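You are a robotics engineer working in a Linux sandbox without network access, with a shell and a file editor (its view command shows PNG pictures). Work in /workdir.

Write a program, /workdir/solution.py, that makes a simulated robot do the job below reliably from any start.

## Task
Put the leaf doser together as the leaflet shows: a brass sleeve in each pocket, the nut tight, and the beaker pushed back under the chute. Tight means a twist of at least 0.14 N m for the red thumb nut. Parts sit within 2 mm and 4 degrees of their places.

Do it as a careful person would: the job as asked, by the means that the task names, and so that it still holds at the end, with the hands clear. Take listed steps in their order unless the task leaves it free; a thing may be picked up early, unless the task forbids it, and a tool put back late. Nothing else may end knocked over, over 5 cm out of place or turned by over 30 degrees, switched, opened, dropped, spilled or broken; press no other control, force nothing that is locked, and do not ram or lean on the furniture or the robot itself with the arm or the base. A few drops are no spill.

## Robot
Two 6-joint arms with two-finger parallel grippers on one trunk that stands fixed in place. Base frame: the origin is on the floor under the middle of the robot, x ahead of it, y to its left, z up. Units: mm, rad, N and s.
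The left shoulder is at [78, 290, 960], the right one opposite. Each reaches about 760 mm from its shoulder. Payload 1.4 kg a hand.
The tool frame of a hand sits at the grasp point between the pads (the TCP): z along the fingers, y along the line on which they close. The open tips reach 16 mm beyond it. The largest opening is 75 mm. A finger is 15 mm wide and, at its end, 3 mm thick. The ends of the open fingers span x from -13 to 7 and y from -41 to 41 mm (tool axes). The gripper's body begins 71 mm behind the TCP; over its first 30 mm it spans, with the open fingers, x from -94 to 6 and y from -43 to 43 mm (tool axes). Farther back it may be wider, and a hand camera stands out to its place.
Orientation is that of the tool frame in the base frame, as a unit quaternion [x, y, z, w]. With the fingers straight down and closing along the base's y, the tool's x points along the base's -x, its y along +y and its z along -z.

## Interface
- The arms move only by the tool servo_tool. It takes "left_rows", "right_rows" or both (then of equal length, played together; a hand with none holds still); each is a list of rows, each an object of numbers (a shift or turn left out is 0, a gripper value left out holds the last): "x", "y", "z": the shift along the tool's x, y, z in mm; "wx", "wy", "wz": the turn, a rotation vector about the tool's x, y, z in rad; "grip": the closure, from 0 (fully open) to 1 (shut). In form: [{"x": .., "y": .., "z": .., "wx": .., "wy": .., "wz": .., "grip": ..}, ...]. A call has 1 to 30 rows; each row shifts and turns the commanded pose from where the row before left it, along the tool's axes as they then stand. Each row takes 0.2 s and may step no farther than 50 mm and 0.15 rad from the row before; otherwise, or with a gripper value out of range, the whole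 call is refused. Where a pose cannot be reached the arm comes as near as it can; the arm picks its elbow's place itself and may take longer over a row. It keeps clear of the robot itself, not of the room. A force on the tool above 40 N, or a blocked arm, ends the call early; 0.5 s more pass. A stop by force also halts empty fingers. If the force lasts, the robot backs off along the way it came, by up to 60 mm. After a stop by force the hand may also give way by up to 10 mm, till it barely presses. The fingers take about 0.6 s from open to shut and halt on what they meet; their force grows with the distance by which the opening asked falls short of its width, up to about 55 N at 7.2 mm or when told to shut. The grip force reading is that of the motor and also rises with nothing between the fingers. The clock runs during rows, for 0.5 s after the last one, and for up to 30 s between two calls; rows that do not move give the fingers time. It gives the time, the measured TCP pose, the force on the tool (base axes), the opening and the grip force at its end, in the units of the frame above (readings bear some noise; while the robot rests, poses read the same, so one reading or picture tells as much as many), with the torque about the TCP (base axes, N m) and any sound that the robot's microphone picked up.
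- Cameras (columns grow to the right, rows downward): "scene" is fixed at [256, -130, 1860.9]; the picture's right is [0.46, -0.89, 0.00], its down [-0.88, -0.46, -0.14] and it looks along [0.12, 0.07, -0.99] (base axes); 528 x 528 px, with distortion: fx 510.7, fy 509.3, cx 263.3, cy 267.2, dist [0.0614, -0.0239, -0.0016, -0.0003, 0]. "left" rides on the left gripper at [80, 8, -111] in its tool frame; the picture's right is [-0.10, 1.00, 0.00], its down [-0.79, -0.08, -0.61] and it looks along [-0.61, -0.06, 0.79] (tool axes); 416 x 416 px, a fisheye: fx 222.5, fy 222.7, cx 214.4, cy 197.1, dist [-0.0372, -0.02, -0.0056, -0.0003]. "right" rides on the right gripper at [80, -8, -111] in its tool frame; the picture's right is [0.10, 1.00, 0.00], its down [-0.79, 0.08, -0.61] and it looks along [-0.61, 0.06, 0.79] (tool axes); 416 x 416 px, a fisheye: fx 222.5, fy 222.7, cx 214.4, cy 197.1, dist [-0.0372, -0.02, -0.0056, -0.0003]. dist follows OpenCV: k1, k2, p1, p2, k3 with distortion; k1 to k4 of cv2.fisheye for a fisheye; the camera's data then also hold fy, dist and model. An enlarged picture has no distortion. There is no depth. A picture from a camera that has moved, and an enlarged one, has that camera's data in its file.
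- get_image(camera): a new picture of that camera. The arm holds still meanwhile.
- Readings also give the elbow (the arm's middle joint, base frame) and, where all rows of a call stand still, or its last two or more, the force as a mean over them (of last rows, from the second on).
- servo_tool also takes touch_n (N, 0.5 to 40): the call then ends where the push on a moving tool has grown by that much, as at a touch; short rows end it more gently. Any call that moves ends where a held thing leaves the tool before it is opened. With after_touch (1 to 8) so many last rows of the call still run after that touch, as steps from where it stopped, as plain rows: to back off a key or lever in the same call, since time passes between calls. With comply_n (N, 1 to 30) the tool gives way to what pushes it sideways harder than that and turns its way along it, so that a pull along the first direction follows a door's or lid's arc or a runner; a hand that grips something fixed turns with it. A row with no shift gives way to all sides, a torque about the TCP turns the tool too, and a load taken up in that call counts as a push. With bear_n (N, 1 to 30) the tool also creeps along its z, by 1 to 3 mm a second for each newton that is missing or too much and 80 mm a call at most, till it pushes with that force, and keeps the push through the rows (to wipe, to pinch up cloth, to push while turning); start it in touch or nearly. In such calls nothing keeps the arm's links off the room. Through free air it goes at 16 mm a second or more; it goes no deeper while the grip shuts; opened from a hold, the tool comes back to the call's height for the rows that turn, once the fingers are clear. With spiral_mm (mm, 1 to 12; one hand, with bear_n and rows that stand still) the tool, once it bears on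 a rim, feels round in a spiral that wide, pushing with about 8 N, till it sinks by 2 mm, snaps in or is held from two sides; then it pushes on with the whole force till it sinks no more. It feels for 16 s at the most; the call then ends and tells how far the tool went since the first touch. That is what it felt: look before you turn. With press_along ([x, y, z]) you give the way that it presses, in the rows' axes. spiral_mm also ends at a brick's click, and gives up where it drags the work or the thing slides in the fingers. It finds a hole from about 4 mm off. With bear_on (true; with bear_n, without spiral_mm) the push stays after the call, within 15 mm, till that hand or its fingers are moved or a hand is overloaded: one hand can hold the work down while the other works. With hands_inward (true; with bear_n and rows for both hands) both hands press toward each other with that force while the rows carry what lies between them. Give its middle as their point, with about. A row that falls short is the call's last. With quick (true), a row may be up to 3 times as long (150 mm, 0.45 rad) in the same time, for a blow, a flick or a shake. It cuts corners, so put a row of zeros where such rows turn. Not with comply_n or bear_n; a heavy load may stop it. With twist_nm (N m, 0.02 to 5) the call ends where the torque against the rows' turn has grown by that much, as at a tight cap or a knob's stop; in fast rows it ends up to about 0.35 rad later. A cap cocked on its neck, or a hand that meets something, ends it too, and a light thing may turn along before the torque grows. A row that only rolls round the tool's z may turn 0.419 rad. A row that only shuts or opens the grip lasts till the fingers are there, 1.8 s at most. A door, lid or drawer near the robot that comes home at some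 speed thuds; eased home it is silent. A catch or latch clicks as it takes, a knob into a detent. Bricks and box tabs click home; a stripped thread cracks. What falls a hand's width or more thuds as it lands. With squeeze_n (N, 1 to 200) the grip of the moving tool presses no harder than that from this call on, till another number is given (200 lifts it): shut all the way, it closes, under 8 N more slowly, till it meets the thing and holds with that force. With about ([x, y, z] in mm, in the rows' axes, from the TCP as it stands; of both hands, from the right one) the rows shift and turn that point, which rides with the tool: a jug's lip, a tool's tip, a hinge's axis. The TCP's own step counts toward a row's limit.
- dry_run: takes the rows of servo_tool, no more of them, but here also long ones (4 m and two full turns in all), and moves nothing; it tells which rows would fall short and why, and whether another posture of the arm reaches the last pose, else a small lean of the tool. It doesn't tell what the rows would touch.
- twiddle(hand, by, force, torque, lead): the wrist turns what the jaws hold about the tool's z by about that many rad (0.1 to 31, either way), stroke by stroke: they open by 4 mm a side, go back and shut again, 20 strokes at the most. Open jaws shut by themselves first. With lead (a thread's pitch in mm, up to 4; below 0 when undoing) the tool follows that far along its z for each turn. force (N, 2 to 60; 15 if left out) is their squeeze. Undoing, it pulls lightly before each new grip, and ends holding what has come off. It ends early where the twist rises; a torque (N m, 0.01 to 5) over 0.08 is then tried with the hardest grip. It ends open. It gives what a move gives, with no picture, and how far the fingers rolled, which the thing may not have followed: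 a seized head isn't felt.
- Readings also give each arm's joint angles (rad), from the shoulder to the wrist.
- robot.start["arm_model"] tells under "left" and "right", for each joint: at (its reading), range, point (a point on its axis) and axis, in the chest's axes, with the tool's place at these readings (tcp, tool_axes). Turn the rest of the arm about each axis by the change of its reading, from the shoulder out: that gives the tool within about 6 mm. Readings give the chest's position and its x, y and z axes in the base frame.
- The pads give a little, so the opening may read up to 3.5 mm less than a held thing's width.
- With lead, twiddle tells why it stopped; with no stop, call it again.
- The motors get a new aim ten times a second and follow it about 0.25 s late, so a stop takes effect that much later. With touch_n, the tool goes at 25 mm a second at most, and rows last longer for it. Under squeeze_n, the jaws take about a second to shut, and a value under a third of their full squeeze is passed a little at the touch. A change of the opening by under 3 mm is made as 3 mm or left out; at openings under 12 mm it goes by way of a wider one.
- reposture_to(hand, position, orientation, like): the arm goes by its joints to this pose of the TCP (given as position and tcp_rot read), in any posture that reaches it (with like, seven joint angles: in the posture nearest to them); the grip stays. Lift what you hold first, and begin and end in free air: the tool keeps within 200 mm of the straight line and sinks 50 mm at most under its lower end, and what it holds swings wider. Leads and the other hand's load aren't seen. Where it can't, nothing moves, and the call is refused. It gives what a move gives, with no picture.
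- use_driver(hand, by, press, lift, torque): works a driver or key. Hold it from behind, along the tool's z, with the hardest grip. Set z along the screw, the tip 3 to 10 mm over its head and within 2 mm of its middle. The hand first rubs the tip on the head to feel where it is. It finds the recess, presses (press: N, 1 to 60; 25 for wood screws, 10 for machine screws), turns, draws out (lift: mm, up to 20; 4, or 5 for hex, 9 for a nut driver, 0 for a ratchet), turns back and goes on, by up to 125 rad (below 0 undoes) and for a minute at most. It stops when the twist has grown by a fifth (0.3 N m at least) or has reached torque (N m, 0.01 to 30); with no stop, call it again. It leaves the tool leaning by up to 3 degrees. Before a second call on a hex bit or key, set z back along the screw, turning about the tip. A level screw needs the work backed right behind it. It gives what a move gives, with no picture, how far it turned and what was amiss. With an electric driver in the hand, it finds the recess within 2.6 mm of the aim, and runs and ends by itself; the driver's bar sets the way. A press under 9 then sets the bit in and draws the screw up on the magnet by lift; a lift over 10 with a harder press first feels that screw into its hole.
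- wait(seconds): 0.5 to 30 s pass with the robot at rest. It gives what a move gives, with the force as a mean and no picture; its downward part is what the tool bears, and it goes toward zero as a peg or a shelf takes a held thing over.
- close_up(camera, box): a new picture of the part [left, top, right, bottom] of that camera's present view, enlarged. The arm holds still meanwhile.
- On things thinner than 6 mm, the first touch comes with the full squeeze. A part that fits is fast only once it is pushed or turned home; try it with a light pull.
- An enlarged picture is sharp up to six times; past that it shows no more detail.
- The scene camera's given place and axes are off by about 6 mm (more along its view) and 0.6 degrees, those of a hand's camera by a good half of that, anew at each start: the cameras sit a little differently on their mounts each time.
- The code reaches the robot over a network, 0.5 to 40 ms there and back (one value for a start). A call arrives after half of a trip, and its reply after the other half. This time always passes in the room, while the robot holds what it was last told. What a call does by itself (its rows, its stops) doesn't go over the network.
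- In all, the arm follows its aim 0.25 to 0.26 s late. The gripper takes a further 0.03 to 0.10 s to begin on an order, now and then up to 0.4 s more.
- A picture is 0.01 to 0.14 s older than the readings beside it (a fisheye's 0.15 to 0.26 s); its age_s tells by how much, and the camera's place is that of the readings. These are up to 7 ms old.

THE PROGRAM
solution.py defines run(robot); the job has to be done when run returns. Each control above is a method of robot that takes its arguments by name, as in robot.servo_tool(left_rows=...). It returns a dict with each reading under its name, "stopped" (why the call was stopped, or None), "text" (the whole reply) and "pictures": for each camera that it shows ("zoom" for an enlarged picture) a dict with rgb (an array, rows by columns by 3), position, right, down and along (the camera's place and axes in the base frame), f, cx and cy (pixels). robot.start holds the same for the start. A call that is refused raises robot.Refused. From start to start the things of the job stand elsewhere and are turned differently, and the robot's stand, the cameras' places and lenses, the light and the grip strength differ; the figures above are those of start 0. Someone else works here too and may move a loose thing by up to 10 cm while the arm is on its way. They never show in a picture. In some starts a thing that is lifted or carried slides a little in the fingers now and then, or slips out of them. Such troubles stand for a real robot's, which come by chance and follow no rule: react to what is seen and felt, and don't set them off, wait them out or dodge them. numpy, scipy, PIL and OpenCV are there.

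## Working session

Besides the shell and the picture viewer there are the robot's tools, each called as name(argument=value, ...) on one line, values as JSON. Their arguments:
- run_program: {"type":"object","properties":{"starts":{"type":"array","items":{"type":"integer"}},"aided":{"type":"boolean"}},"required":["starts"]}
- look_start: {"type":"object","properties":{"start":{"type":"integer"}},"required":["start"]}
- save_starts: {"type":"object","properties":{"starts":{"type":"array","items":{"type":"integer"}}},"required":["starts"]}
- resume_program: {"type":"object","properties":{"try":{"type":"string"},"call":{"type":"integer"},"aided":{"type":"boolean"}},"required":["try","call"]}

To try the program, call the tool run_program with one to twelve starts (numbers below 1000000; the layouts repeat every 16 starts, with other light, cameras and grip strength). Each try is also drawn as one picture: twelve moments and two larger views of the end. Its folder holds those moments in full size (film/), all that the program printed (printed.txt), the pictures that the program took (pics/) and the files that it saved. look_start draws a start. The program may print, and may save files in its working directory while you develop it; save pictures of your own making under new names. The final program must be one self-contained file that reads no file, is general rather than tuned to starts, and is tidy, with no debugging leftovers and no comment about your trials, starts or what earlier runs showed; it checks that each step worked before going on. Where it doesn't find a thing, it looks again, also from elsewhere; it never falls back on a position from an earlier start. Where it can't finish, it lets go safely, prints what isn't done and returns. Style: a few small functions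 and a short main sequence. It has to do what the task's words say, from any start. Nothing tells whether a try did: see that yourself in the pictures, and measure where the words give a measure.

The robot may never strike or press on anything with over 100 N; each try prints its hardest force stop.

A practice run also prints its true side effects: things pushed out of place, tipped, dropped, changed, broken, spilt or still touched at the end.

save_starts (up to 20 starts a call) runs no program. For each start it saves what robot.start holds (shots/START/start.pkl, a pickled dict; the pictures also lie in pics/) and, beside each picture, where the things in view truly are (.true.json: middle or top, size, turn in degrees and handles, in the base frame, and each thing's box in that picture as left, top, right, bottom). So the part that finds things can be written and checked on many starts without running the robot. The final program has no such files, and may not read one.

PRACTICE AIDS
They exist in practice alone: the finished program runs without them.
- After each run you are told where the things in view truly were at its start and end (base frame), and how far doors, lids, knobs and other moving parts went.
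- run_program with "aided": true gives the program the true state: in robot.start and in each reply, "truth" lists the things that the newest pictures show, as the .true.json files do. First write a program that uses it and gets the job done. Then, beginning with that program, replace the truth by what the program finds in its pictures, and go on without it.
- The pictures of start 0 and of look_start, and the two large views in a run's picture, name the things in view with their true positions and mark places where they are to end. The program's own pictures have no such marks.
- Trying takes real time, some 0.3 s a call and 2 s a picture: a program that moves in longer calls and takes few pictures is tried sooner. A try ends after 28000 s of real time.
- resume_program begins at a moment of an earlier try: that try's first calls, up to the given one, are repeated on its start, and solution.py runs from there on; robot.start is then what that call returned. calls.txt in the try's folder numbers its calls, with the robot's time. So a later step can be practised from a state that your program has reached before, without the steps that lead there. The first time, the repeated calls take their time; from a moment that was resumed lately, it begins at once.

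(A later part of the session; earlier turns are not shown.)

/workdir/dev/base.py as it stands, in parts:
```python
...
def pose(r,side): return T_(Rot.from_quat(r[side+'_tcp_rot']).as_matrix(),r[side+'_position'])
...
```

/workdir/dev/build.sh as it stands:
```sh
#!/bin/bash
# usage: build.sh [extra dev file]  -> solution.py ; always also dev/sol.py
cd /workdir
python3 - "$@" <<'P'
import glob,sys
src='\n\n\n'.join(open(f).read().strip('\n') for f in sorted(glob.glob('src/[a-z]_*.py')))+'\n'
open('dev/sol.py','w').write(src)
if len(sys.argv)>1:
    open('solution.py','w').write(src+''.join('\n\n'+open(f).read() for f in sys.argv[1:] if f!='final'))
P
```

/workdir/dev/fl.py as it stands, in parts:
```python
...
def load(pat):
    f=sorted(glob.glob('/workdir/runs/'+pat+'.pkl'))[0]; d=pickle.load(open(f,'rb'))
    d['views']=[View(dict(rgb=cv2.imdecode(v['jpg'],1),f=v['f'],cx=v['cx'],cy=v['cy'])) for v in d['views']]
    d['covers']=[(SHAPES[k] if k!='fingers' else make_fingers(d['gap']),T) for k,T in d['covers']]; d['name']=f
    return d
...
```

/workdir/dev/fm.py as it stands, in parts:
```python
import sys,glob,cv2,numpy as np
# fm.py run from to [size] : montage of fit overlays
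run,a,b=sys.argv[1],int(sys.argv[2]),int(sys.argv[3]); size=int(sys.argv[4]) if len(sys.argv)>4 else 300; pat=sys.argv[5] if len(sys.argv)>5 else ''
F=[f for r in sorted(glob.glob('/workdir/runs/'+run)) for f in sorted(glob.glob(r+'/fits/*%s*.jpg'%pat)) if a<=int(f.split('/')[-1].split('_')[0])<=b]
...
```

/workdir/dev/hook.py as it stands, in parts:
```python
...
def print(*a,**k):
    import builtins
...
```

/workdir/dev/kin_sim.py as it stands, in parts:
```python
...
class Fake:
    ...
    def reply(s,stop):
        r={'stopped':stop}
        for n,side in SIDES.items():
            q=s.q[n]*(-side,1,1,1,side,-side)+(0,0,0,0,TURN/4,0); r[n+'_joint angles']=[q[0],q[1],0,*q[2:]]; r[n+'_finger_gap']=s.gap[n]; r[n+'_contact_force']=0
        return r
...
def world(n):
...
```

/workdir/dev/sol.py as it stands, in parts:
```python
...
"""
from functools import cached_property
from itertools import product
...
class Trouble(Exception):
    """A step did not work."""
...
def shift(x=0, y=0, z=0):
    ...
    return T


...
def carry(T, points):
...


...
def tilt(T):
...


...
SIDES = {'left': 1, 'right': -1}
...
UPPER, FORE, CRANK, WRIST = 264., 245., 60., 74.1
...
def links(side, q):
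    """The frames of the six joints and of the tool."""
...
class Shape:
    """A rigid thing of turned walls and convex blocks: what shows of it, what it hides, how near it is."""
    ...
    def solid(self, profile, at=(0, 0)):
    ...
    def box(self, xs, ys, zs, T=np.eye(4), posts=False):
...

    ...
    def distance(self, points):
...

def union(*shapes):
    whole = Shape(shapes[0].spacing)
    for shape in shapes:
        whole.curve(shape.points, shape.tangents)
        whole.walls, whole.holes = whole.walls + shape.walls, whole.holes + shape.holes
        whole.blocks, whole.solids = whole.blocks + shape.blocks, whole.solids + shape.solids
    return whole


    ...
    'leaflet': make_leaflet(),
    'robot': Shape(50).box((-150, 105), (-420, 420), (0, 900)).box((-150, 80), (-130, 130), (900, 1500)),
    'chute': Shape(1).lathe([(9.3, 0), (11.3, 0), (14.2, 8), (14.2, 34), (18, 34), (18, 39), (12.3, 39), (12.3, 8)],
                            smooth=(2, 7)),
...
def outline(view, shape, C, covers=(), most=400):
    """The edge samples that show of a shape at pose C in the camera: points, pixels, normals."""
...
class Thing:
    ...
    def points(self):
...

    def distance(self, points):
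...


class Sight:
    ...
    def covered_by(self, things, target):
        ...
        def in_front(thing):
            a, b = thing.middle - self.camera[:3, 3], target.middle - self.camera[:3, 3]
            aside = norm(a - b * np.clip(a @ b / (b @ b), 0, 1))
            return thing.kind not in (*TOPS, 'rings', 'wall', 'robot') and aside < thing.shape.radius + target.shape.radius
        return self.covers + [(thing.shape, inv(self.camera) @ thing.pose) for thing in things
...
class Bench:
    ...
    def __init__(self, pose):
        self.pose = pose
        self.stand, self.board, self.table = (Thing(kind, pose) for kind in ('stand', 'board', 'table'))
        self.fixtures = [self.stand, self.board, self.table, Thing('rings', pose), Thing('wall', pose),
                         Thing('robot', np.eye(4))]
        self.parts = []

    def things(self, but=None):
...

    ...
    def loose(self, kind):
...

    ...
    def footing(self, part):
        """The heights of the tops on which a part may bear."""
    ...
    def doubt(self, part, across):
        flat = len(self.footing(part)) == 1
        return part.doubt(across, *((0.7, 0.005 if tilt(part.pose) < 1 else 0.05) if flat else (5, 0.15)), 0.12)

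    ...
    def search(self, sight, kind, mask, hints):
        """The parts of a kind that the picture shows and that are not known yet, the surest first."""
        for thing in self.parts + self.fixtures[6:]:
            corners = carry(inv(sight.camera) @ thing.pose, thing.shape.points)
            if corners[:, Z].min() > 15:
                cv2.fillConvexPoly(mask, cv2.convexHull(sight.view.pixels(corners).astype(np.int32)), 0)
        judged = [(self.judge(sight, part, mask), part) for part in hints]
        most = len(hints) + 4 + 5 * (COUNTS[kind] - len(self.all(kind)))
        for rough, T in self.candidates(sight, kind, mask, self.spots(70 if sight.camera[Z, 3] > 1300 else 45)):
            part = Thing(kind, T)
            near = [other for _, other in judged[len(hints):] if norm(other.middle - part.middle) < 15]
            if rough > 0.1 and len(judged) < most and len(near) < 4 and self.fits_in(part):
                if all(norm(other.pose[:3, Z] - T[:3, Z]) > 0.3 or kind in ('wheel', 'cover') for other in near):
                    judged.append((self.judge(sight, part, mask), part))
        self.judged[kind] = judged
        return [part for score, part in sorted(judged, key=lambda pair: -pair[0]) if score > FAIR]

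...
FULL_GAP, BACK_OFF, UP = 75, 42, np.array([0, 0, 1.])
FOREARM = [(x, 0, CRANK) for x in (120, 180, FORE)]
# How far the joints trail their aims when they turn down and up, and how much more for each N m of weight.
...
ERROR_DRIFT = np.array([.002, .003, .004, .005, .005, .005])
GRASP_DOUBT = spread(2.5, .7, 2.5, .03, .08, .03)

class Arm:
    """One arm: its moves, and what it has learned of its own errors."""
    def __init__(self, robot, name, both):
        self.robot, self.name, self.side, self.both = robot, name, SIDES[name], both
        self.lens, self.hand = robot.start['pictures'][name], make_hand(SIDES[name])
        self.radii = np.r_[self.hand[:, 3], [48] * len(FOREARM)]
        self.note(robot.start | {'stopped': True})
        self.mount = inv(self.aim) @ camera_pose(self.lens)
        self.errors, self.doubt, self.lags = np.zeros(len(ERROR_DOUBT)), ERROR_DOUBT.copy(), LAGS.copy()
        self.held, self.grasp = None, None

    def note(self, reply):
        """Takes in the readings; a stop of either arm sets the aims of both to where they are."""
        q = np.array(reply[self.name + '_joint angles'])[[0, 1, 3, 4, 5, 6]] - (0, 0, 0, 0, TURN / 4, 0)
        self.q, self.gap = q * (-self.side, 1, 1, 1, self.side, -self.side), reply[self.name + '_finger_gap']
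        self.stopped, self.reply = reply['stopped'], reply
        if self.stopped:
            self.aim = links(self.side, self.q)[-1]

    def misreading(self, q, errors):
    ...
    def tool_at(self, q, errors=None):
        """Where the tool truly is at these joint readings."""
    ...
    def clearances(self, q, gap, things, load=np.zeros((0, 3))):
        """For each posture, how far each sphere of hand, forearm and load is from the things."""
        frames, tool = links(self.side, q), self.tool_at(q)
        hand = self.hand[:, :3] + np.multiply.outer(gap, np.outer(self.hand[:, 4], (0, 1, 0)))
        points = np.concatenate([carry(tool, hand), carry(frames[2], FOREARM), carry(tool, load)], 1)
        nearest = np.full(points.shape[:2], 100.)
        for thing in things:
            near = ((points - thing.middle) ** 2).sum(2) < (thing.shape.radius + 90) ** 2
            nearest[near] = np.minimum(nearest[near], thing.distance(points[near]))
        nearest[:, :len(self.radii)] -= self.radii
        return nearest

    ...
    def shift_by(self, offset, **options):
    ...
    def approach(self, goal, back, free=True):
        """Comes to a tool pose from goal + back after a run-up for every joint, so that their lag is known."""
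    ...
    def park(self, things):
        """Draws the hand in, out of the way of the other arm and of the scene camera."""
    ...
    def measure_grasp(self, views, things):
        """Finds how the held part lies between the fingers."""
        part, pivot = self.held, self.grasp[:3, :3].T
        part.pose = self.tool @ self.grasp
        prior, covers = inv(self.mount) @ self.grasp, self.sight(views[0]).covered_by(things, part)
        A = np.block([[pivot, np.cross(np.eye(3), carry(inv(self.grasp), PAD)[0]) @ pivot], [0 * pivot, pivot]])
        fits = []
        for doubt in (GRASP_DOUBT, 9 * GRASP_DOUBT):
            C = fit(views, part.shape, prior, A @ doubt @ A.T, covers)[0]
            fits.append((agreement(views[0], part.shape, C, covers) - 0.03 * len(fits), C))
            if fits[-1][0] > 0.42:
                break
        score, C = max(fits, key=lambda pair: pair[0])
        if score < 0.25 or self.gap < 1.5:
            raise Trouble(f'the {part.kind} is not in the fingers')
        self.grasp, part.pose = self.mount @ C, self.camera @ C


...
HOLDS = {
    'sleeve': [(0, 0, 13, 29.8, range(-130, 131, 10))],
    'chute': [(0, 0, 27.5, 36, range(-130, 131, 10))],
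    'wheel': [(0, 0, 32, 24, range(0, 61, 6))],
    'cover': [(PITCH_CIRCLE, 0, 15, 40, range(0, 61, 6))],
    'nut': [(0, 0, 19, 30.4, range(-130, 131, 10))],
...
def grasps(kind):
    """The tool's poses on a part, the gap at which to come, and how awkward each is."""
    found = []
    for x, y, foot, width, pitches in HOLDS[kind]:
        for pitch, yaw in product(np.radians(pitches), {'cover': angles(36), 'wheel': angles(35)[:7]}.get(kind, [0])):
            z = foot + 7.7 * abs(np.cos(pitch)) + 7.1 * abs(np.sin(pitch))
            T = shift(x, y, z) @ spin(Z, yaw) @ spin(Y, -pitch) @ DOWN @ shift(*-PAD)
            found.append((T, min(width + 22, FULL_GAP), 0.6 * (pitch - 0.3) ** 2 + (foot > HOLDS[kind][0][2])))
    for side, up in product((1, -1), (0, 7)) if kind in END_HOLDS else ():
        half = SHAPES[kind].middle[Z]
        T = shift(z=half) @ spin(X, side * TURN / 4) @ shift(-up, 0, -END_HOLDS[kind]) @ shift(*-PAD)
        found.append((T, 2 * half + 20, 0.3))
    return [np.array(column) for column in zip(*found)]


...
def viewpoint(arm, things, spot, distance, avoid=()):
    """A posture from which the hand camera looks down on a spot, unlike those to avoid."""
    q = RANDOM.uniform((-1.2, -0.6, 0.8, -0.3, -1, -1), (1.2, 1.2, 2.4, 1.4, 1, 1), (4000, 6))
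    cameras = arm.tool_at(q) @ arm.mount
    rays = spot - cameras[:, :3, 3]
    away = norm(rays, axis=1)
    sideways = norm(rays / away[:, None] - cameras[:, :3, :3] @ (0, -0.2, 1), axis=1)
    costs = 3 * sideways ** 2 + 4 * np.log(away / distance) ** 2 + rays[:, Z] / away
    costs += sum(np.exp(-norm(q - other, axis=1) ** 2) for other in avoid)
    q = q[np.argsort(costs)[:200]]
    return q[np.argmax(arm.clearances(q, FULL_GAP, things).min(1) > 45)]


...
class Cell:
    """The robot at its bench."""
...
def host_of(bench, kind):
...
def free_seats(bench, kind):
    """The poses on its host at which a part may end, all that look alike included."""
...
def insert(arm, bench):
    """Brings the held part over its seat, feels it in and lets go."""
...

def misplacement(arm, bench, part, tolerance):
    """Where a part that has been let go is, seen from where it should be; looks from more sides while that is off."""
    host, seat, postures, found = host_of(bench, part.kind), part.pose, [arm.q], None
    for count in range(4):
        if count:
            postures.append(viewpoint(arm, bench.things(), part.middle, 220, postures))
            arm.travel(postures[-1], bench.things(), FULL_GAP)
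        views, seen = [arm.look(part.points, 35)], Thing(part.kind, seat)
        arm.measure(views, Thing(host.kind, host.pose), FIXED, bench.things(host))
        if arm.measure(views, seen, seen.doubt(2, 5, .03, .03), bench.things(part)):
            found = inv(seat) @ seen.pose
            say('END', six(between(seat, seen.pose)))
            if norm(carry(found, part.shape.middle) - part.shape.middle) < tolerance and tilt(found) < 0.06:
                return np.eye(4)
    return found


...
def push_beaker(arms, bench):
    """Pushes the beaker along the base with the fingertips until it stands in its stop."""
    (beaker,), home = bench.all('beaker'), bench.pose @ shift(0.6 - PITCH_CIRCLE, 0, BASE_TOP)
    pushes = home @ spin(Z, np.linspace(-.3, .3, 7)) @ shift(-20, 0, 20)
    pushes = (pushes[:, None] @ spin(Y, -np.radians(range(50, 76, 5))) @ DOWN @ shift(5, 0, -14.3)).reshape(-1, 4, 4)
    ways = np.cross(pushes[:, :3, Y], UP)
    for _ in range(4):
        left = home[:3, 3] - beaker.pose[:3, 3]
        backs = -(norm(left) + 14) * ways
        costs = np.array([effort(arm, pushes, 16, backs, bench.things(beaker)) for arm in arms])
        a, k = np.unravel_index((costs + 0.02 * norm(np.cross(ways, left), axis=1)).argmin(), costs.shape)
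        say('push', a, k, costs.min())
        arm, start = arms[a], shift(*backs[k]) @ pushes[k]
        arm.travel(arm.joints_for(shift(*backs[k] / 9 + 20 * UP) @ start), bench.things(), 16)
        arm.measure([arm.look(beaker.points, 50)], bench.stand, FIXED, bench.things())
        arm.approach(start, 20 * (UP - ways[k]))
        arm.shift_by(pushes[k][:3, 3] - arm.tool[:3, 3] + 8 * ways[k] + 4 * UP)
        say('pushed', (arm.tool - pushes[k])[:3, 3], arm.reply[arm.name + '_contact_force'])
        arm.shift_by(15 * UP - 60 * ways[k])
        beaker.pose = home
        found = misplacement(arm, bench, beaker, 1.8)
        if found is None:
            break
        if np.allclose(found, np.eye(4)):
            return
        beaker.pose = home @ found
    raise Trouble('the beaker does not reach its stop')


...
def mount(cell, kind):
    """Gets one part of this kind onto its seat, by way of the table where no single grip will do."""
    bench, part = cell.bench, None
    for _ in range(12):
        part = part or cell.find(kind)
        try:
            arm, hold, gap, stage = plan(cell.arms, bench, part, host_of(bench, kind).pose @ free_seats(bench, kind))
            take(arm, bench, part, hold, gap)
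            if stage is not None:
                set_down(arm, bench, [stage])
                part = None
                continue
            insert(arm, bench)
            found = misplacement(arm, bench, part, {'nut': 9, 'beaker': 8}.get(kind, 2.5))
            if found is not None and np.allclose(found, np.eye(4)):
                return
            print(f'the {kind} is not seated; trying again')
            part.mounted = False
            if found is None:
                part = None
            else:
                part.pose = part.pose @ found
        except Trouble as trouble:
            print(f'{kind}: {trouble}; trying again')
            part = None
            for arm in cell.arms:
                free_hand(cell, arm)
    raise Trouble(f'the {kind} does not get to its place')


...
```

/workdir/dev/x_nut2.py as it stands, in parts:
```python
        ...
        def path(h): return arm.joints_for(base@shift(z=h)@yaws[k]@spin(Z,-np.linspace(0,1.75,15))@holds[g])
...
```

View /workdir/pics/a.png

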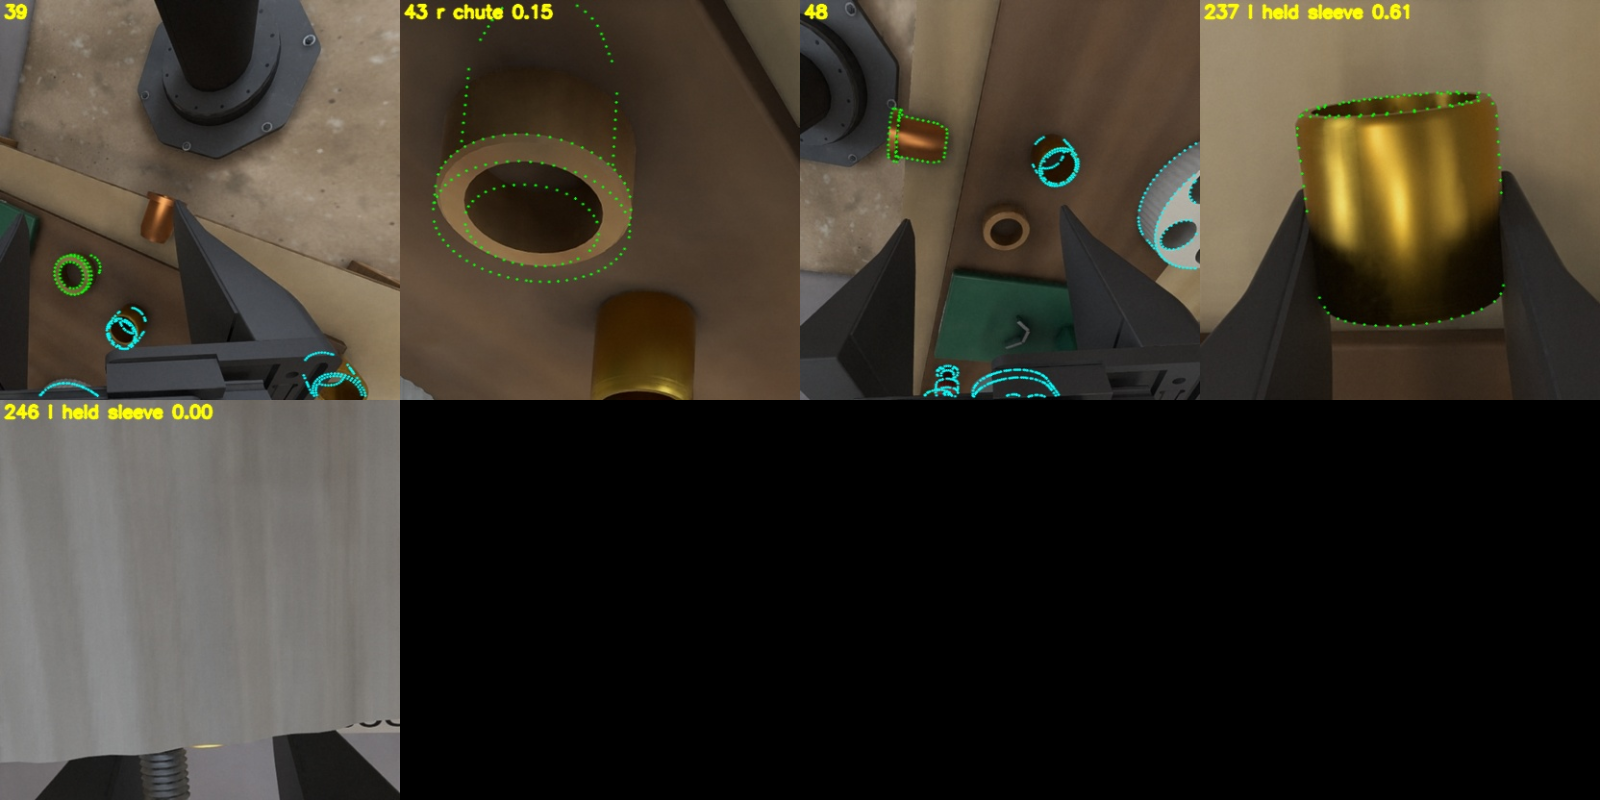

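```bash
cd /workdir; for r in 4 39; do echo == $r; grep -v ' fit ' runs/025_start$r/log.txt | grep -v ' app ' | cut -c1-170 | grep -E 'plan|PRINT|PROBE|NUT (2[5-9]|3|4.)|STOP|push|END' | awk '{printf "%s\n",$0}' | grep -v -E 'NUT 3 |NUT 4 ' | head -90; done
```

```text
== 4
 38 plan left pitch 40 gap 58.0 stage False 1s
 52 PROBE [ 0.6 -0.9 24.3]
 56 END [ 0.1 -0.1  0.2  0.1 -1.  -0. ]
 58 plan left pitch 42 gap 46 stage False 0s
 72 PROBE [-1.   0.9 32.8]
 76 END [ 0.7  0.3  0.1  0.  -0.1 -0.2]
 78 plan left pitch 40 gap 51.8 stage False 2s
 92 PROBE [ 0.1  0.3 21. ]
 96 END [-0.1 -0.6  0.3 -0.1 -1.3 -0. ]
 98 plan left pitch 40 gap 51.8 stage False 2s
112 PROBE [ 0.1  0.3 21.1]
116 END [-0.5 -0.  -0.2  0.1 -0.6  0. ]
118 plan left pitch 40 gap 51.8 stage False 1s
134 PROBE [ 0.8 -0.1 20. ]
137 END [-0.1  0.1  0.  -0.4 -0.7 -0. ]
139 plan left pitch 70 gap 51.8 stage False 1s
154 PROBE [ 0.3  0.3 20.7]
157 END [-0.3 -1.3 -0.2 -0.   0.6  0. ]
159 plan left pitch 50 gap 51.8 stage False 0s
175 PROBE [ 0.5 -0.8 18.2]
178 END [-0.4 -0.6  0.3 -0.2 -0.   0. ]
182 plan right pitch 48 gap 62 stage False 0s
196 PROBE [-0.2 -0.5  1.9]
199 END [-0.3 -0.8  1.2 -0.1  0.1 -0. ]
201 plan left pitch 50 gap 52.4 stage False 1s
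219 PROBE [ 1.5 -0.1 10.8]
222 END [-0.  -1.8  7.7  0.1 -0.6 -0. ]
336 NUT 25 1.3 0 [-0.3 -0.3 23. ]
341 NUT 26 1.1 0 [-0.7 -0.2 23.1]
346 NUT 27 0.8 0 [-1.2  0.  22.8]
351 NUT 28 0.5 0 [-0.1  0.9 22.4]
356 NUT 29 0.3 0 [-0.5 -0.1 22. ]
361 NUT 30 0.1 0 [-0.4 -0.6 23. ]
366 NUT 31 0.0 0 [-1.  -0.2 22.9]
368 STOP stopped in row 6 (left hand): the torque grew by the amount asked; the commanded pose is now the measured one
371 NUT 32 0.0 1 [-1.3  0.8 22.1]
373 STOP stopped in row 4 (left hand): the torque grew by the amount asked; the commanded pose is now the measured one
376 NUT 33 0.0 2 [ 0.7  2.7 22.6]
381 plan right pitch 54 gap 25.0 stage False 1s
395 PROBE [ 8.5  3.2 14.5]
398 PROBE [1.1 0.3 8.5]
402 END [ 2.1  0.3 -2.1 -0.4  1.3 -0. ]
404 END [ 4.3  2.   0.7  0.2 -0.5  0. ]
406 END [ 2.   2.5 -0.3 -0.3  0.1 -0. ]
408 END [ 2.8  1.3 -1.1 -1.   0.4 -0. ]
408 PRINT the hopper is not seated; trying again
408 plan left pitch 54 gap 25.0 stage False 1s
426 PROBE [ 3.  -0.4 11.8]
430 END [ 2.2 -0.4 -1.5  0.1  0.2 -0. ]
432 END [ 2.9  2.4 -3.1  0.4  0.  -0. ]
434 END [ 2.7  0.3 -1.7 -0.1 -0.2 -0. ]
436 END [ 1.9  0.7 -2.   0.3  0.5 -0. ]
436 PRINT the hopper is not seated; trying again
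436 plan left pitch 54 gap 25.0 stage False 1s
451 PROBE [ 1.  -0.7  8.2]
455 END [ 1.7 -1.  -1.1  0.4  0.1  0. ]
457 END [ 2.8 -1.7 -2.9  0.7 -0.1  0. ]
459 END [ 3.2 -1.  -3.   0.1 -0.4  0. ]
461 END [ 3.4 -2.  -2.8 -0.1  0.1  0. ]
461 PRINT the hopper is not seated; trying again
461 plan left pitch 54 gap 25.0 stage False 1s
476 PROBE [ 1.9 -0.   7.8]
480 END [ 2.4 -0.3 -1.3  0.4  0.1  0. ]
482 END [ 2.9 -0.  -2.8  0.4 -0.2 -0. ]
484 END [ 2.7 -0.6 -1.1  0.3  0.1  0. ]
486 END [ 2.5 -2.9  0.6 -0.6 -0.7  0. ]
486 PRINT the hopper is not seated; trying again
486 plan left pitch 54 gap 25.0 stage False 1s
501 PROBE [ 2.6 -0.3 10.3]
505 END [ 2.  -0.1 -1.4  0.6  0.3 -0. ]
507 END [ 3.7 -0.3 -2.3  0.4  0.6  0. ]
511 END [ 2.2 -2.4 -0.3  0.1 -0.   0. ]
511 PRINT the hopper is not seated; trying again
511 plan left pitch 54 gap 25.0 stage False 0s
526 PROBE [ 2.2  0.4 12. ]
530 END [ 2.1  0.1 -1.2  0.5  0.1  0. ]
532 END [ 1.7 -1.  -1.7  0.4 -0.2  0. ]
534 END [ 2.5 -0.6 -2.2  0.8 -0.  -0. ]
536 END [0.6 0.1 0.2 0.7 0.9 0. ]
541 plan right pitch 60 gap 40 stage False 1s
555 PROBE [1.1 0.8 0.2]
558 END [ 0.3 -0.5 -1.2 -0.  -0.1  0. ]
560 plan right pitch 50 gap 65.0 stage False 1s
575 PROBE [-0.1  0.2  0.2]
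578 END [ 3.8  0.1 -0.8  0.1 -0.  -0. ]
578 ===== push 13 249
578 push 0 21 0.33769862657696603
585 pushed [ 0.5  0.8 -3.5] [-4.7, 1.0, 1.5]
587 END [-0.9  0.2 -1.2  0.2  0.  -0. ]
== 39
 36 plan right pitch 30 gap 58.0 stage False 1s
 53 PROBE [-0.3  0.5 22.9]
 57 END [ 0.2 -0.1  1.5 -0.1  0.1  0. ]
 62 plan left pitch 48 gap 46 stage False 0s
 76 PROBE [-0.5  1.  29.8]
 80 END [ 0.6  0.2  0.2 -0.4  0.  -0.2]
 82 plan left pitch 40 gap 51.8 stage False 2s
 96 PROBE [ 0.7 -0.9 20.9]
 99 END [ 0.3  0.2 -0.5 -0.2 -0.2 -0. ]
101 plan left pitch 50 gap 51.8 stage False 2s
117 PROBE [ 1.9 -0.8 21.5]
121 END [-0.1  0.9  0.4 -0.1 -0.9 -0. ]
123 plan left pitch 50 gap 51.8 stage False 1s
138 PROBE [ 0.1  0.2 21. ]
142 END [ 0.  -0.4  0.4  0.5 -0.8 -0. ]
144 plan left pitch 50 gap 51.8 stage False 1s
146 PRINT sleeve: the sleeve is not where it was; trying again
149 plan left pitch 50 gap 51.8 stage False 1s
165 PROBE [ 6.5  0.2 29.4]
168 PROBE [ 0.9 -0.4 24.4]
172 END [-0.3 -0.5  0.4  0.4 -0.9  0. ]
174 plan right pitch 50 gap 51.8 stage False 1s
194 PROBE [ 1.1 -0.1 23.8]
198 END [-0.   0.4  0.5  0.5 -1.  -0. ]
200 plan right pitch 48 gap 62 stage False 0s
216 PROBE [ 0.2 -0.4  1.1]
219 END [ 0.2 -0.7  1.1 -0.2 -0.1 -0.2]
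221 plan right pitch 40 gap 52.4 stage False 1s
236 PROBE [-0.1 -0.1  8.5]
239 END [-0.5  0.   4.1 -0.2  0.5 -0. ]
253 STOP stopped in row 3 (right hand): the torque grew by the amount asked; the commanded pose is now the measured one
270 STOP stopped in row 6 (right hand): the torque grew by the amount asked; the commanded pose is now the measured one
353 NUT 25 1.8 0 [-0.5 -0.3 24.1]
357 NUT 26 1.6 0 [-0.9  0.6 23.2]
361 NUT 27 1.3 0 [-0.7  0.  23.1]
366 NUT 28 0.8 0 [-0.5 -0.3 24.6]
371 NUT 29 0.6 0 [-0.5  0.1 23.3]
373 STOP stopped in row 5 (right hand): the torque grew by the amount asked; the commanded pose is now the measured one
376 NUT 30 0.5 1 [-0.8  1.3 26.8]
381 NUT 31 0.4 1 [-0.5  0.1 24.5]
383 STOP stopped in row 8 (right hand): the torque grew by the amount asked; the commanded pose is now the measured one
386 NUT 32 0.4 2 [-1.  -0.3 23.9]
389 plan right pitch 48 gap 25.0 stage False 0s
405 PROBE [ 1.5  1.6 10.4]
409 END [ 2.1  0.7 -1.8 -0.7  0.9 -0. ]
411 END [ 3.3  1.2 -1.8 -0.4  0.3  0. ]
413 END [ 4.3  1.   0.  -0.1 -0.7 -0. ]
415 END [ 2.3  0.6 -3.3 -0.6 -0.1 -0. ]
415 PRINT the hopper is not seated; trying again
415 plan right pitch 54 gap 25.0 stage False 0s
430 PROBE [1.1 1.1 8.5]
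434 END [ 1.8  0.7 -0.8 -0.4  0.2 -0. ]
436 END [ 2.2  1.1 -3.4 -0.4 -0.4 -0. ]
439 END [ 2.1  1.8 -3.5 -0.5 -0.2  0. ]
441 END [ 2.5  4.3 -1.3 -0.1 -0.2 -0. ]
441 PRINT the hopper is not seated; trying again
441 plan right pitch 54 gap 25.0 stage False 0s
457 PROBE [ 0.7  0.8 11.5]
461 END [ 1.8  0.3 -0.9 -0.1  0.4 -0. ]
463 plan right pitch 55 gap 40 stage False 1s
478 PROBE [0.8 0.3 0.6]
481 END [ 0.2 -0.3 -1.3 -0.1  0.8 -0. ]
483 plan right pitch 50 gap 65.0 stage False 1s
497 PROBE [-2.1 -1.7 -1. ]
500 END [-1.8 -2.6 -1.5  0.3  0.3  0. ]
500 ===== push 13 220
500 push 1 21 0.33278044567715154
504 pushed [-0.4 -2.6 -4. ] [-6.2, -1.7, 2.0]
506 END [-1.5 -1.  -1.1  0.1  0.2  0. ]
508 END [ 0.9  0.7 -0.8  0.6 -0.2 -0. ]
```

```bash
cd /workdir; awk '$1>=142 && $1<=172' runs/025_start39/log.txt | cut -c1-200; awk '$1>=381 && $1<=399' runs/025_start4/log.txt | cut -c1-200; python3 dev/fm.py 025_start39 144 168 300; cat runs/025_start39/printed.txt; grep -v -E 'servo_tool|close_up' runs/025_start39/calls.txt | head
```

```text
142   fit l wheel 0.54 [ 0.6  0.3  0.6 -0.  -0.1  0.4] sd [1.4 1.1 1.6 0.2 0.3 0.4] -> [0.4 0.2 0.2 0.1 0.1 0.2]
142   fit l sleeve 0.51 [ 0.  -0.4  0.4  0.5 -0.8 -0. ] sd [2.1 2.1 5.  1.7 1.7 1.7] -> [1.8 0.5 0.7 0.9 0.7 1.7]
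142 END [ 0.  -0.4  0.4  0.5 -0.8 -0. ]
142 ===== sleeve 5 114
144 update 3s sleeve [625. 244. 756.] tilt 2 az 148 -> sleeve [616. 247. 757.] tilt 8 az -66 0.50 missing []
144 plan left pitch 50 gap 51.8 stage False 1s
146   fit l sleeve 0.22 [ 6.8 -4.  -3.2 -0.3  0.8  1.8] sd [5.  4.7 2.8 0.7 1.  6.8] -> [0.5 0.1 0.2 0.4 0.4 3.7]
146 PRINT sleeve: the sleeve is not where it was; trying again
149 update 2s sleeve [616. 247. 757.] tilt 8 az -66 -> sleeve [615. 244. 756.] tilt 5 az -45 0.41 missing []
149 plan left pitch 50 gap 51.8 stage False 1s
151   fit l sleeve 0.37 [ 8.   3.5 -3.3 -0.5  0.3  3. ] sd [5.8 4.9 4.  0.7 0.9 6.9] -> [0.4 0.1 0.2 0.4 0.4 4.8]
152   app [-1.8  0.5 -7.3] q [ 1.2 14.5  1.6 -8.  -2.5  2.5] F [-0.4, -0.2, 1.2]
153   app [-1.9 -0.7 -3.8] q [-0.8  5.5  3.6 -3.  -3.5  3.5] F [0.6, -0.3, 0.9]
154   app [-1.1 -0.3 -2.1] q [-0.8  2.5  3.6 -4.  -0.5  2.5] F [-0.3, -1.2, 1.8]
157   fit l held sleeve 0.58 [ 1.5 -0.3  0.4 -0.9 -2.7 -0. ] sd [3.  0.9 2.5 1.7 4.6 1.7] -> [0.4 0.1 0.1 0.3 0.2 1.7]
157 taken 28.4 [ 2.3 -0.1  0.5 -0.5  2.9  0.9]
159   app [-1.5  0.7 -3.5] q [-1.1 -0.1 10.4 -4.2  3.3 -4.6] F [-0.5, 0.1, -0.3]
161   fit l held sleeve 0.55 [ 2.2 -0.3 -0.4 -0.1 -1.4 -0.1] sd [3.  0.9 2.5 1.7 4.6 1.7] -> [0.7 0.2 0.1 0.5 0.4 1.7]
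161   fit l stand 0.48 [ 0.3  0.5  2.7  0.1 -0.2 -0.3] sd [3.8 3.3 2.7 0.5 0.6 0.5] -> [0.5 0.3 0.2 0.1 0.2 0.3]
161   fit l wheel 0.46 [ 0.1  0.5 -0.3  0.   0.1  0.6] sd [0.4 0.4 0.3 0.2 0.2 2.9] -> [0.2 0.2 0.1 0.1 0.1 0.2]
161 HIGH [-1.2 -1.3 37.6]
162   app [-1.4  1.2 -0.2] q [  0.2 -10.4  20.1 -11.5  -0.4   0.9] F [0.5, -0.8, 0.7]
163   fit l held sleeve 0.55 [-0.2  0.  -0.  -0.2 -0.1  0. ] sd [3.  1.  2.5 1.7 4.6 1.7] -> [0.8 0.2 0.1 0.4 0.4 1.7]
163   fit l wheel 0.54 [-0.1  0.2 -0.1  0.   0.   0.1] sd [0.7 0.7 0.8 0.3 0.2 2.9] -> [0.3 0.2 0.2 0.1 0.1 0.2]
163 HOVER [-1.7  1.2 36.8]
164   app [ 5.8 -0.9  7.9] q [  4.5  -0.9 -18.   -4.   -0.7   4.4] F [0.1, -0.8, 2.3]
165   fit l held sleeve 0.54 [-0.7  0.2  0.1  0.1  0.1  0. ] sd [3.  1.  2.5 1.7 4.6 1.7] -> [1.1 0.3 0.1 0.4 0.4 1.7]
165   fit l wheel 0.55 [ 0.3 -1.  -0.1 -0.1  0.  -0.1] sd [0.7 0.7 0.8 0.2 0.2 2.9] -> [0.3 0.2 0.1 0.1 0.1 0.2]
165 PROBE [ 6.5  0.2 29.4]
166   app [-0.2 -0.6 -0.9] q [-1.4  0.4  3.4 -5.4  1.4 -0.4] F [-2.1, 1.3, -0.5]
167   app [ 1.  -0.3  3. ] q [ 0.6 -2.6 -4.6  1.1 -0.6  1.6] F [0.6, -0.1, 0.9]
168   fit l held sleeve 0.51 [-0.8  0.   0.3  0.2  1.6  0. ] sd [3.  1.  2.5 1.7 4.6 1.7] -> [2.1 0.4 0.2 0.5 0.4 1.7]
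168   fit l wheel 0.58 [-0.4  0.  -0.   0.1  0.1  0. ] sd [1.  0.9 1.2 0.3 0.3 2.9] -> [0.3 0.1 0.1 0.1 0.1 0.2]
168 PROBE [ 0.9 -0.4 24.4]
169 DOWN [ 3.  -0.6 20.2] [-1.7, 1.0, 4.4]
172   fit l wheel 0.61 [ 0.8 -0.7  0.6 -0.1 -0.1  0.3] sd [1.3 1.2 1.5 0.3 0.3 0.4] -> [0.2 0.1 0.2 0.1 0.1 0.2]
172   fit l sleeve 0.51 [-0.3 -0.5  0.4  0.4 -0.9 -0. ] sd [2.1 2.1 5.  1.7 1.7 1.7] -> [2.  0.7 1.  1.2 0.8 1.7]
172 END [-0.3 -0.5  0.4  0.4 -0.9  0. ]
172 ===== sleeve 6 127
381 update 8s hopper [ 577. -284.  798.] tilt 0 az -26 -> hopper [ 576. -286.  793.] tilt 1 az 6 0.53 missing []
381 plan right pitch 54 gap 25.0 stage False 1s
383   fit r hopper 0.52 [ 2.5 -0.8  2.9 -0.5 -0.2  0.9] sd [7.  5.6 5.5 0.6 0.9 6.9] -> [0.5 0.3 0.2 0.2 0.2 6.8]
384   app [ 0.4  0.3 -0.8] q [  1.4   3.1   3.1 -10.1  -2.4   0.3] F [-2.8, 1.1, 0.4]
387   fit r held hopper 0.49 [-1.3 -1.4  0.7 -0.4 -1.   0.9] sd [9.  3.3 2.8 1.7 4.6 1.7] -> [0.6 0.5 0.4 0.4 0.6 1.6]
387 taken 4.8 [-0.4  0.6  3.4  0.5  0.7  0.9]
389   app [-0.5 -0.8 -1.1] q [ 0.7  1.7 -2.4  7.  -3.6 -4.2] F [6.2, 3.7, 1.0]
391   fit r held hopper 0.56 [ 0.4  0.2  0.2  0.4 -0.9  0.5] sd [9.  3.3 2.8 1.7 4.6 1.7] -> [0.4 0.3 0.3 0.3 0.3 1.6]
391   fit r stand 0.27 [-0.9 -0.  -1.2 -0.   0.1  0. ] sd [4.8 4.3 3.8 0.5 0.6 0.5] -> [1.3 0.9 1.9 0.3 0.2 0.5]
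391   fit r cover 0.60 [-0.7 -0.3  0.9  0.3  0.2 -0.5] sd [3.6 3.3 3.8 0.5 0.6 0.6] -> [0.3 0.3 0.3 0.2 0.2 0.3]
391 HIGH [-0.8 -0.5 28.1]
392   app [ 0.1 -0.6 -0.9] q [-0.8  2.  -2.   3.7  0.2 -1.4] F [3.9, 3.1, 1.3]
393   fit r held hopper 0.57 [ 0.1  0.1  0.2  0.1 -0.1  0.1] sd [8.9 3.3 2.8 1.7 4.6 1.7] -> [0.6 0.5 0.3 0.3 0.4 1.6]
393   fit r cover 0.53 [ 0.6 -1.  -0.2 -0.1 -0.  -0.1] sd [0.8 0.8 0.9 0.3 0.3 0.5] -> [0.4 0.3 0.4 0.3 0.2 0.4]
393 HOVER [-0.7  0.2 22.4]
394   app [1.2 0.8 7.7] q [ -0.1 -15.6  11.3 -23.3   0.7  -1.9] F [4.0, 1.6, 1.1]
395   fit r held hopper 0.56 [11.2  0.5 -0.8  0.1 -4.8 -0.7] sd [8.9 3.3 2.8 1.7 4.6 1.7] -> [0.6 0.6 0.3 0.4 0.4 1.6]
395   fit r cover 0.58 [-0.3  1.1 -0.3  0.1  0.  -0. ] sd [1.  0.8 1.1 0.3 0.3 0.4] -> [0.4 0.3 0.4 0.3 0.2 0.4]
395 PROBE [ 8.5  3.2 14.5]
396   app [-0.9 -0.2 -2.1] q [ 1.6 -1.1  7.7 -1.4 -3.9  0.4] F [4.9, 2.8, 0.6]
397   app [1.4 0.  1. ] q [-3.4  2.6 -6.2 -0.5  8.1 -3.6] F [4.7, 1.7, 0.7]
398   fit r held hopper 0.55 [ 0.2  0.1  0.1 -0.  -0.1 -0. ] sd [9.  3.3 2.8 1.7 4.6 1.7] -> [0.8 0.6 0.3 0.4 0.4 1.6]
398   fit r cover 0.54 [ 0.1  0.1 -0.3  0.   0.1 -0.1] sd [1.5 1.2 1.7 0.3 0.4 0.4] -> [0.2 0.3 0.4 0.2 0.3 0.4]
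398 PROBE [1.1 0.3 8.5]
399 DOWN [ 1.6  0.1 -0.6] [4.8, 2.4, 0.0]
14
sleeve: the sleeve is not where it was; trying again
the hopper is not seated; trying again
the hopper is not seated; trying again
```

View /workdir/pics/a.png

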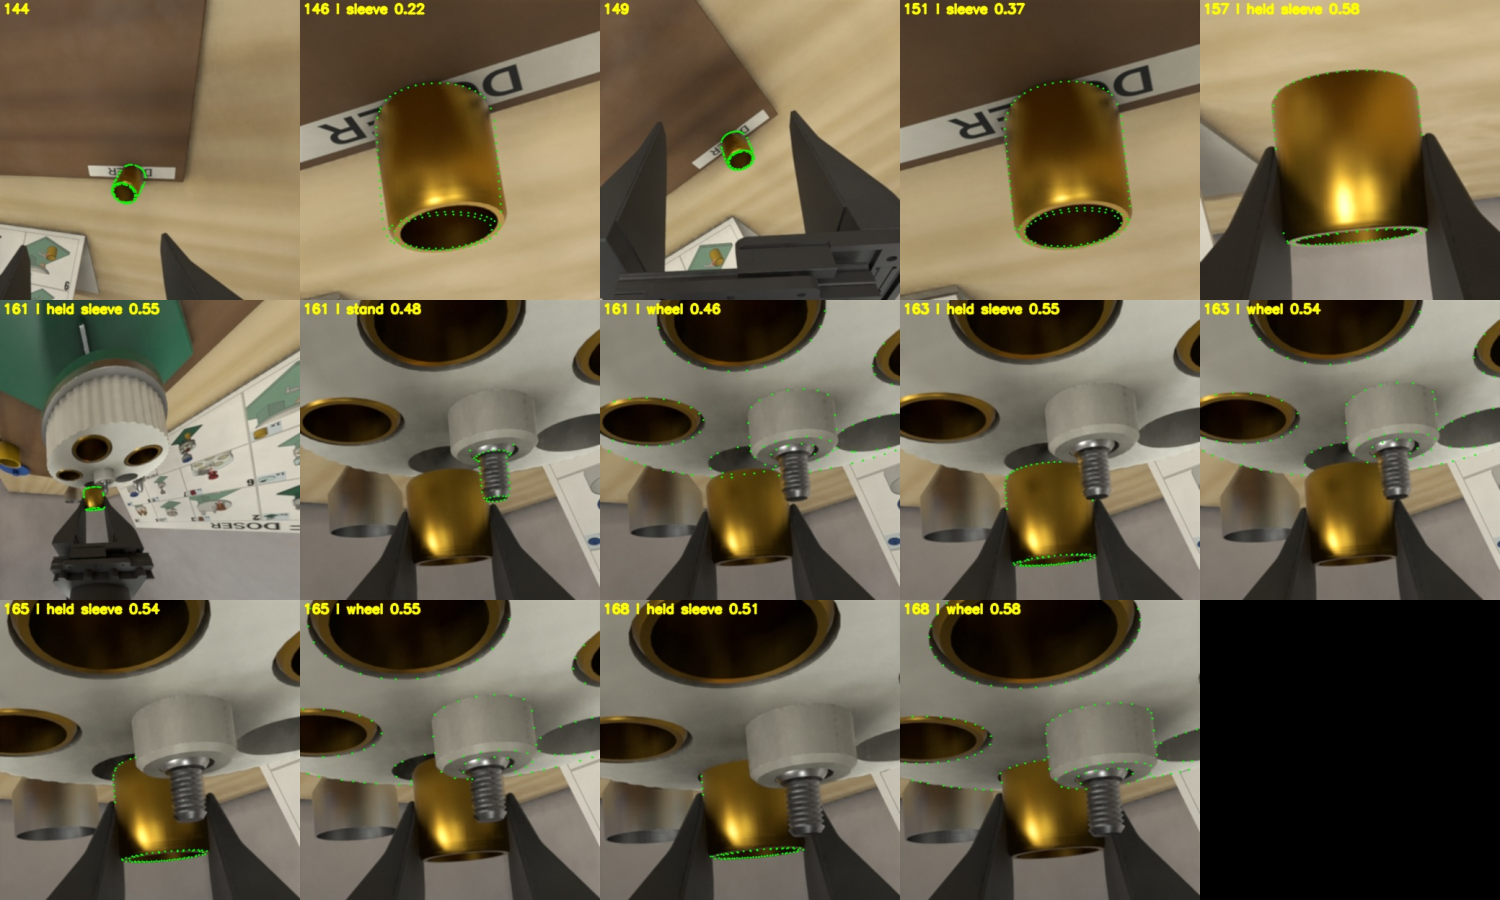

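```bash
cd /workdir; cat > dev/ed.py <<'P'
def sub(f,a,b):
    f='/workdir/src/'+[n for n in __import__('os').listdir('/workdir/src') if n.startswith(f+'_')][0]
    s=open(f).read(); assert s.count(a)==1,(f,a,s.count(a)); open(f,'w').write(s.replace(a,b))
P
python3 - <<'P'
import sys; sys.path.insert(0,'dev')
from ed import sub
# body
sub('b',"""    'robot': Shape(50).box((-150, 105), (-420, 420), (0, 900)).box((-150, 80), (-130, 130), (900, 1500)),
""","")
sub('b',"""def union(""","""def make_body():
    \"\"\"The room that the robot keeps free round its trunk and shoulders.\"\"\"
    body = Shape(50).box((-200, 157), (-520, 520), (0, 852)).box((-200, 80), (-130, 130), (850, 1500))
    for side in SIDES.values():
        body.solid([(0, 850), (70, 850), (70, 1015), (0, 1015)], (60, 300 * side))
    return body


def union(""")
sub('d',"""Thing('rings', pose), Thing('wall', pose),
                         Thing('robot', np.eye(4))]""","""Thing('rings', pose), Thing('wall', pose)]""")
sub('d',"'rings', 'wall', 'robot')","'rings', 'wall')")
sub('d',"self.fixtures[6:]","self.fixtures[5:]")
sub('e',"FOREARM = [(x, 0, CRANK) for x in (120, 180, FORE)]","FOREARM, BODY = [(x, 0, CRANK) for x in (120, 180, FORE)], make_body()")
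sub('e',"""        frames, tool = links(self.side, q), self.tool_at(q)
""","""        frames = links(self.side, q)
""")
sub('e',"""        points = np.concatenate([carry(tool, hand), carry(frames[2], FOREARM), carry(tool, load)], 1)
        nearest = np.full(points.shape[:2], 100.)
""","""        as_read, points = (np.concatenate([carry(tool, hand), carry(frames[2], FOREARM), carry(tool, load)], 1)
                           for tool in (frames[-1], self.tool_at(q)))
        nearest = BODY.distance(as_read)
""")
sub('e',"is from the things.","is from the things and the robot's body.")
# resync
sub('e',"""        self.note(robot.start | {'stopped': True})
""","""        self.note(robot.start)
        self.aim = links(self.side, self.q)[-1]
""")
sub('e',"""a stop of either arm sets the aims of both to where they are.""","""a stop by force or twist sets the aims of both arms to where they are.""")
sub('e',"""        self.stopped, self.reply = reply['stopped'], reply
        if self.stopped:
            self.aim = links(self.side, self.q)[-1]
""","""        self.stopped, self.reply = reply.get('stopped'), reply
        if AIM_RESET in (self.stopped or ''):
            self.aim = links(self.side, self.q)[-1]

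    def reset_aim(self):
        \"\"\"Gives the arm a known aim, close by, after a call that ended somewhere on its way.\"\"\"
        for x, z in product((0, 12, -12), (8, 25)):
            self.aim = shift(x, 0, z) @ links(self.side, self.q)[-1]
            with suppress(self.robot.Refused):
                return self.note(self.robot.reposture_to(
                    hand=self.name, position=self.aim[:3, 3].tolist(), like=self.reply[self.name + '_joint angles'],
                    orientation=Rotation.from_matrix(self.aim[:3, :3]).as_quat().tolist()))
""")
sub('e',"""            if self.stopped:
                break
""","""            if AIM_RESET in (self.stopped or ''):
                break
            if self.stopped or 'out of reach' in reply['text']:
                self.reset_aim()
                raise Trouble(reply['stopped'] or 'the arm fell short')
""")
sub('e',"GRASP_DOUBT = spread","AIM_RESET = 'the commanded pose is now the measured one'\nGRASP_DOUBT = spread")
sub('a',"from functools import","from contextlib import suppress\nfrom functools import")
# hidden grasp
sub('e',"""        fits = []
        for doubt in""","""        shown, unhidden = (len(outline(views[0], part.shape, prior, some)[1]) for some in (covers, covers[:1]))
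        if self.gap > 1.5 and shown < 0.5 * unhidden:
            return
        fits = []
        for doubt in""")
sub('f',"0.6 * (pitch - 0.3) ** 2 + (foot > HOLDS[kind][0][2])))","0.6 * (pitch - 0.3) ** 2 + 3 * max(0, pitch - 1) + (foot > HOLDS[kind][0][2])))")
sub('g',"""cameras[:, :3, :3] @ (0, -0.2, 1), axis=1)
    costs = 3 * sideways""","""cameras[:, :3, :3] @ (0, -0.3, 0.95), axis=1)
    costs = 5 * sideways""")
sub('d',"flat = len(self.footing(part)) == 1\n","flat = len(self.footing(part)) == 1 and not 0.04 < tilt(part.pose) < 1\n")
# tolerances
sub('h',"def misplacement(arm, bench, part, tolerance):","def misplacement(arm, bench, part, across, up):")
sub('h',"""            if norm(carry(found, part.shape.middle) - part.shape.middle) < tolerance and tilt(found) < 0.06:
""","""            off = seen.middle - carry(seat, part.shape.middle)[0]
            if norm(off[:2]) < across and off[Z] < up and tilt(found) < 0.06:
""")
sub('h',"misplacement(arm, bench, beaker, 1.8)","misplacement(arm, bench, beaker, 1.8, 3)")
sub('i',"misplacement(arm, bench, part, {'nut': 9, 'beaker': 8}.get(kind, 2.5))","misplacement(arm, bench, part, 7, 10 if kind == 'nut' else 2.5)")
# push
sub('h',"backs = -(norm(left) + 14) * ways","backs = -(norm(left) + 11) * ways")
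sub('h',"shift(*backs[k] / 9 + 20 * UP) @ start","shift(z=20) @ start")
sub('h',"arm.approach(start, 20 * (UP - ways[k]))","arm.approach(start, 20 * UP)")
sub('h',"arm.shift_by(15 * UP - 60 * ways[k])","arm.shift_by(20 * UP - 50 * ways[k])")
P
sed -i "s/r={'stopped':stop}/r={'stopped':stop and stop+AIM_RESET,'text':''}/" dev/kin_sim.py
export OMP_NUM_THREADS=1; dev/build.sh; (V=1 python3 dev/kin_sim.py 0 1 2 3 4 6 7 | grep -v again & python3 dev/kin_sim.py 8 9 11 12 13 14 15; wait)
```

```text
8 calls 175 cpu 42 chR40 whL48 slL40 slL40 slL40 slL60 slL60 coR36 nuR40 hoR42 liR45 beR50
chute: the chute cannot be put there as it is held; trying again
9 calls 180 cpu 40 chL180 chL50 whL54 slL40 slL50 slL50 slL50 slL60 coR42 nuR40 hoR48 liR55 beR50
11 calls 200 cpu 76 chL40 whL42 slL40 slL40 slL40 slL-30 slL180>(459,316,t90) slL50 coR42 nuR50 hoR110>(417,-458,t71) hoR54 liL55 beR50
12 calls 184 cpu 61 chL50 whL42 slL40 slL40 slL40 slL40 slL40 coR48 nuL50 hoR110>(417,-458,t71) hoR54 liR55 beR50
0 calls 171 cpu 33 chL40 whL42 slL30 slL40 slL40 slL40 slL30 coR42 nuR40 hoR48 liR50 beR50
1 calls 174 cpu 38 chL30 whL42 slL30 slL40 slL40 slL40 slL50 coR48 nuL40 hoR54 liR55 beR50
  FAIL beaker no free way [-88.   0.  14.] [0. 0. 1.]
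2 calls 176 cpu 35 chL30 whL36 slL30 slL30 slL40 slL40 slL70 coR48 nuL40 hoR54 liL50 beL50
3 calls 167 cpu 33 chL50 whL60 slL50 slL50 slL50 slL50 slL50 coR54 nuR50 hoR54 liR60 beR50
4 calls 176 cpu 33 chL40 whL42 slL40 slL40 slL40 slL60 slL-50 coR48 nuL50 hoR54 liR55 beR50
6 calls 176 cpu 38 chL40 whL48 slL40 slL40 slL40 slL40 slL40 coR48 nuR60 hoR54 liR55 beR50
7 calls 180 cpu 37 chL180 chL50 whL48 slL40 slL50 slL50 slL50 slL50 coR48 nuR90 hoR48 liR55 beR50
13 calls 169 cpu 36 chL40 whL48 slL40 slL40 slL40 slL50 slL50 coR42 nuR50 hoR54 liR55 beR50
chute: the chute cannot be put there as it is held; trying again
chute: the chute cannot be put there as it is held; trying again
chute: the chute cannot be put there as it is held; trying again
chute: the chute cannot be put there as it is held; trying again
chute: the chute cannot be put there as it is held; trying again
chute: the chute cannot be put there as it is held; trying again
14 calls 240 cpu 53 chL180 chL180 chL180 chL180 chL180 chL180 chL50 whL48 slL40 slL40 slR40 slL50 slL60 coR36 nuR40 hoR42 liR45 beR50
15 calls 172 cpu 39 chR40 whL54 slL40 slL50 slL50 slL50 slL50 coR42 nuR40 hoR48 liR55 beR50
```

```bash
cd /workdir; python3 - <<'P'
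import sys; sys.path.insert(0,'dev')
from ed import sub
sub('f',"found.append((T, 2 * half + 20, 0.3))","found.append((T, 2 * half + 20, np.inf))")
sub('f',"and how awkward each is.","and how awkward each is at the seat.")
P
dev/build.sh; cat > /tmp/t.py <<'P'
import sys; sys.argv=['x']
exec(open('/workdir/dev/kin_sim.py').read())
for n in (0,1,2,8):
    s0=pickle.load(open(f'/workdir/shots/{n}/start.pkl','rb')); R=Fake(s0); R.width=40
    R2=type('R',(),{'start':s0}); cell=Cell(R); cell.bench=B=world(n)
    for a in cell.arms: a.mount=Arm(R2,a.name,[]).mount; a.park([])
    for p in B.parts: pass
    for kind in ['chute','wheel']+['sleeve']*5+['cover','nut','hopper','lid','beaker']:
        p=B.loose(kind)[0]; p.pose=(host_of(B,kind).pose@free_seats(B,kind))[0]; p.mounted=True
    def say(*a): print(n,*a)
    _t=Arm.travel
    try: push_beaker(cell.arms,B)
    except Trouble as e:
        import traceback; traceback.print_exc(limit=-3)
P
python3 /tmp/t.py
```

```text
0 push 0 2 0.4991991797019245
0 pushed [ 7.7 -2.3  3.9] 0
0 END [0. 0. 0. 0. 0. 0.]
1 push 1 38 0.5091877066554735
1 pushed [7.7 2.4 4. ] 0
1 END [0. 0. 0. 0. 0. 0.]
2 push 1 38 0.5419006441462157
8 push 0 2 0.5212754089656324
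8 pushed [ 7.7 -2.4  4. ] 0
8 END [0. 0. 0. 0. 0. 0.]Traceback (most recent call last):
  File "/tmp/t.py", line 12, in <module>
    try: push_beaker(cell.arms,B)
         ~~~~~~~~~~~^^^^^^^^^^^^^
  File "<string>", line 1419, in push_beaker
  File "<string>", line 957, in travel
Trouble: no free way
```

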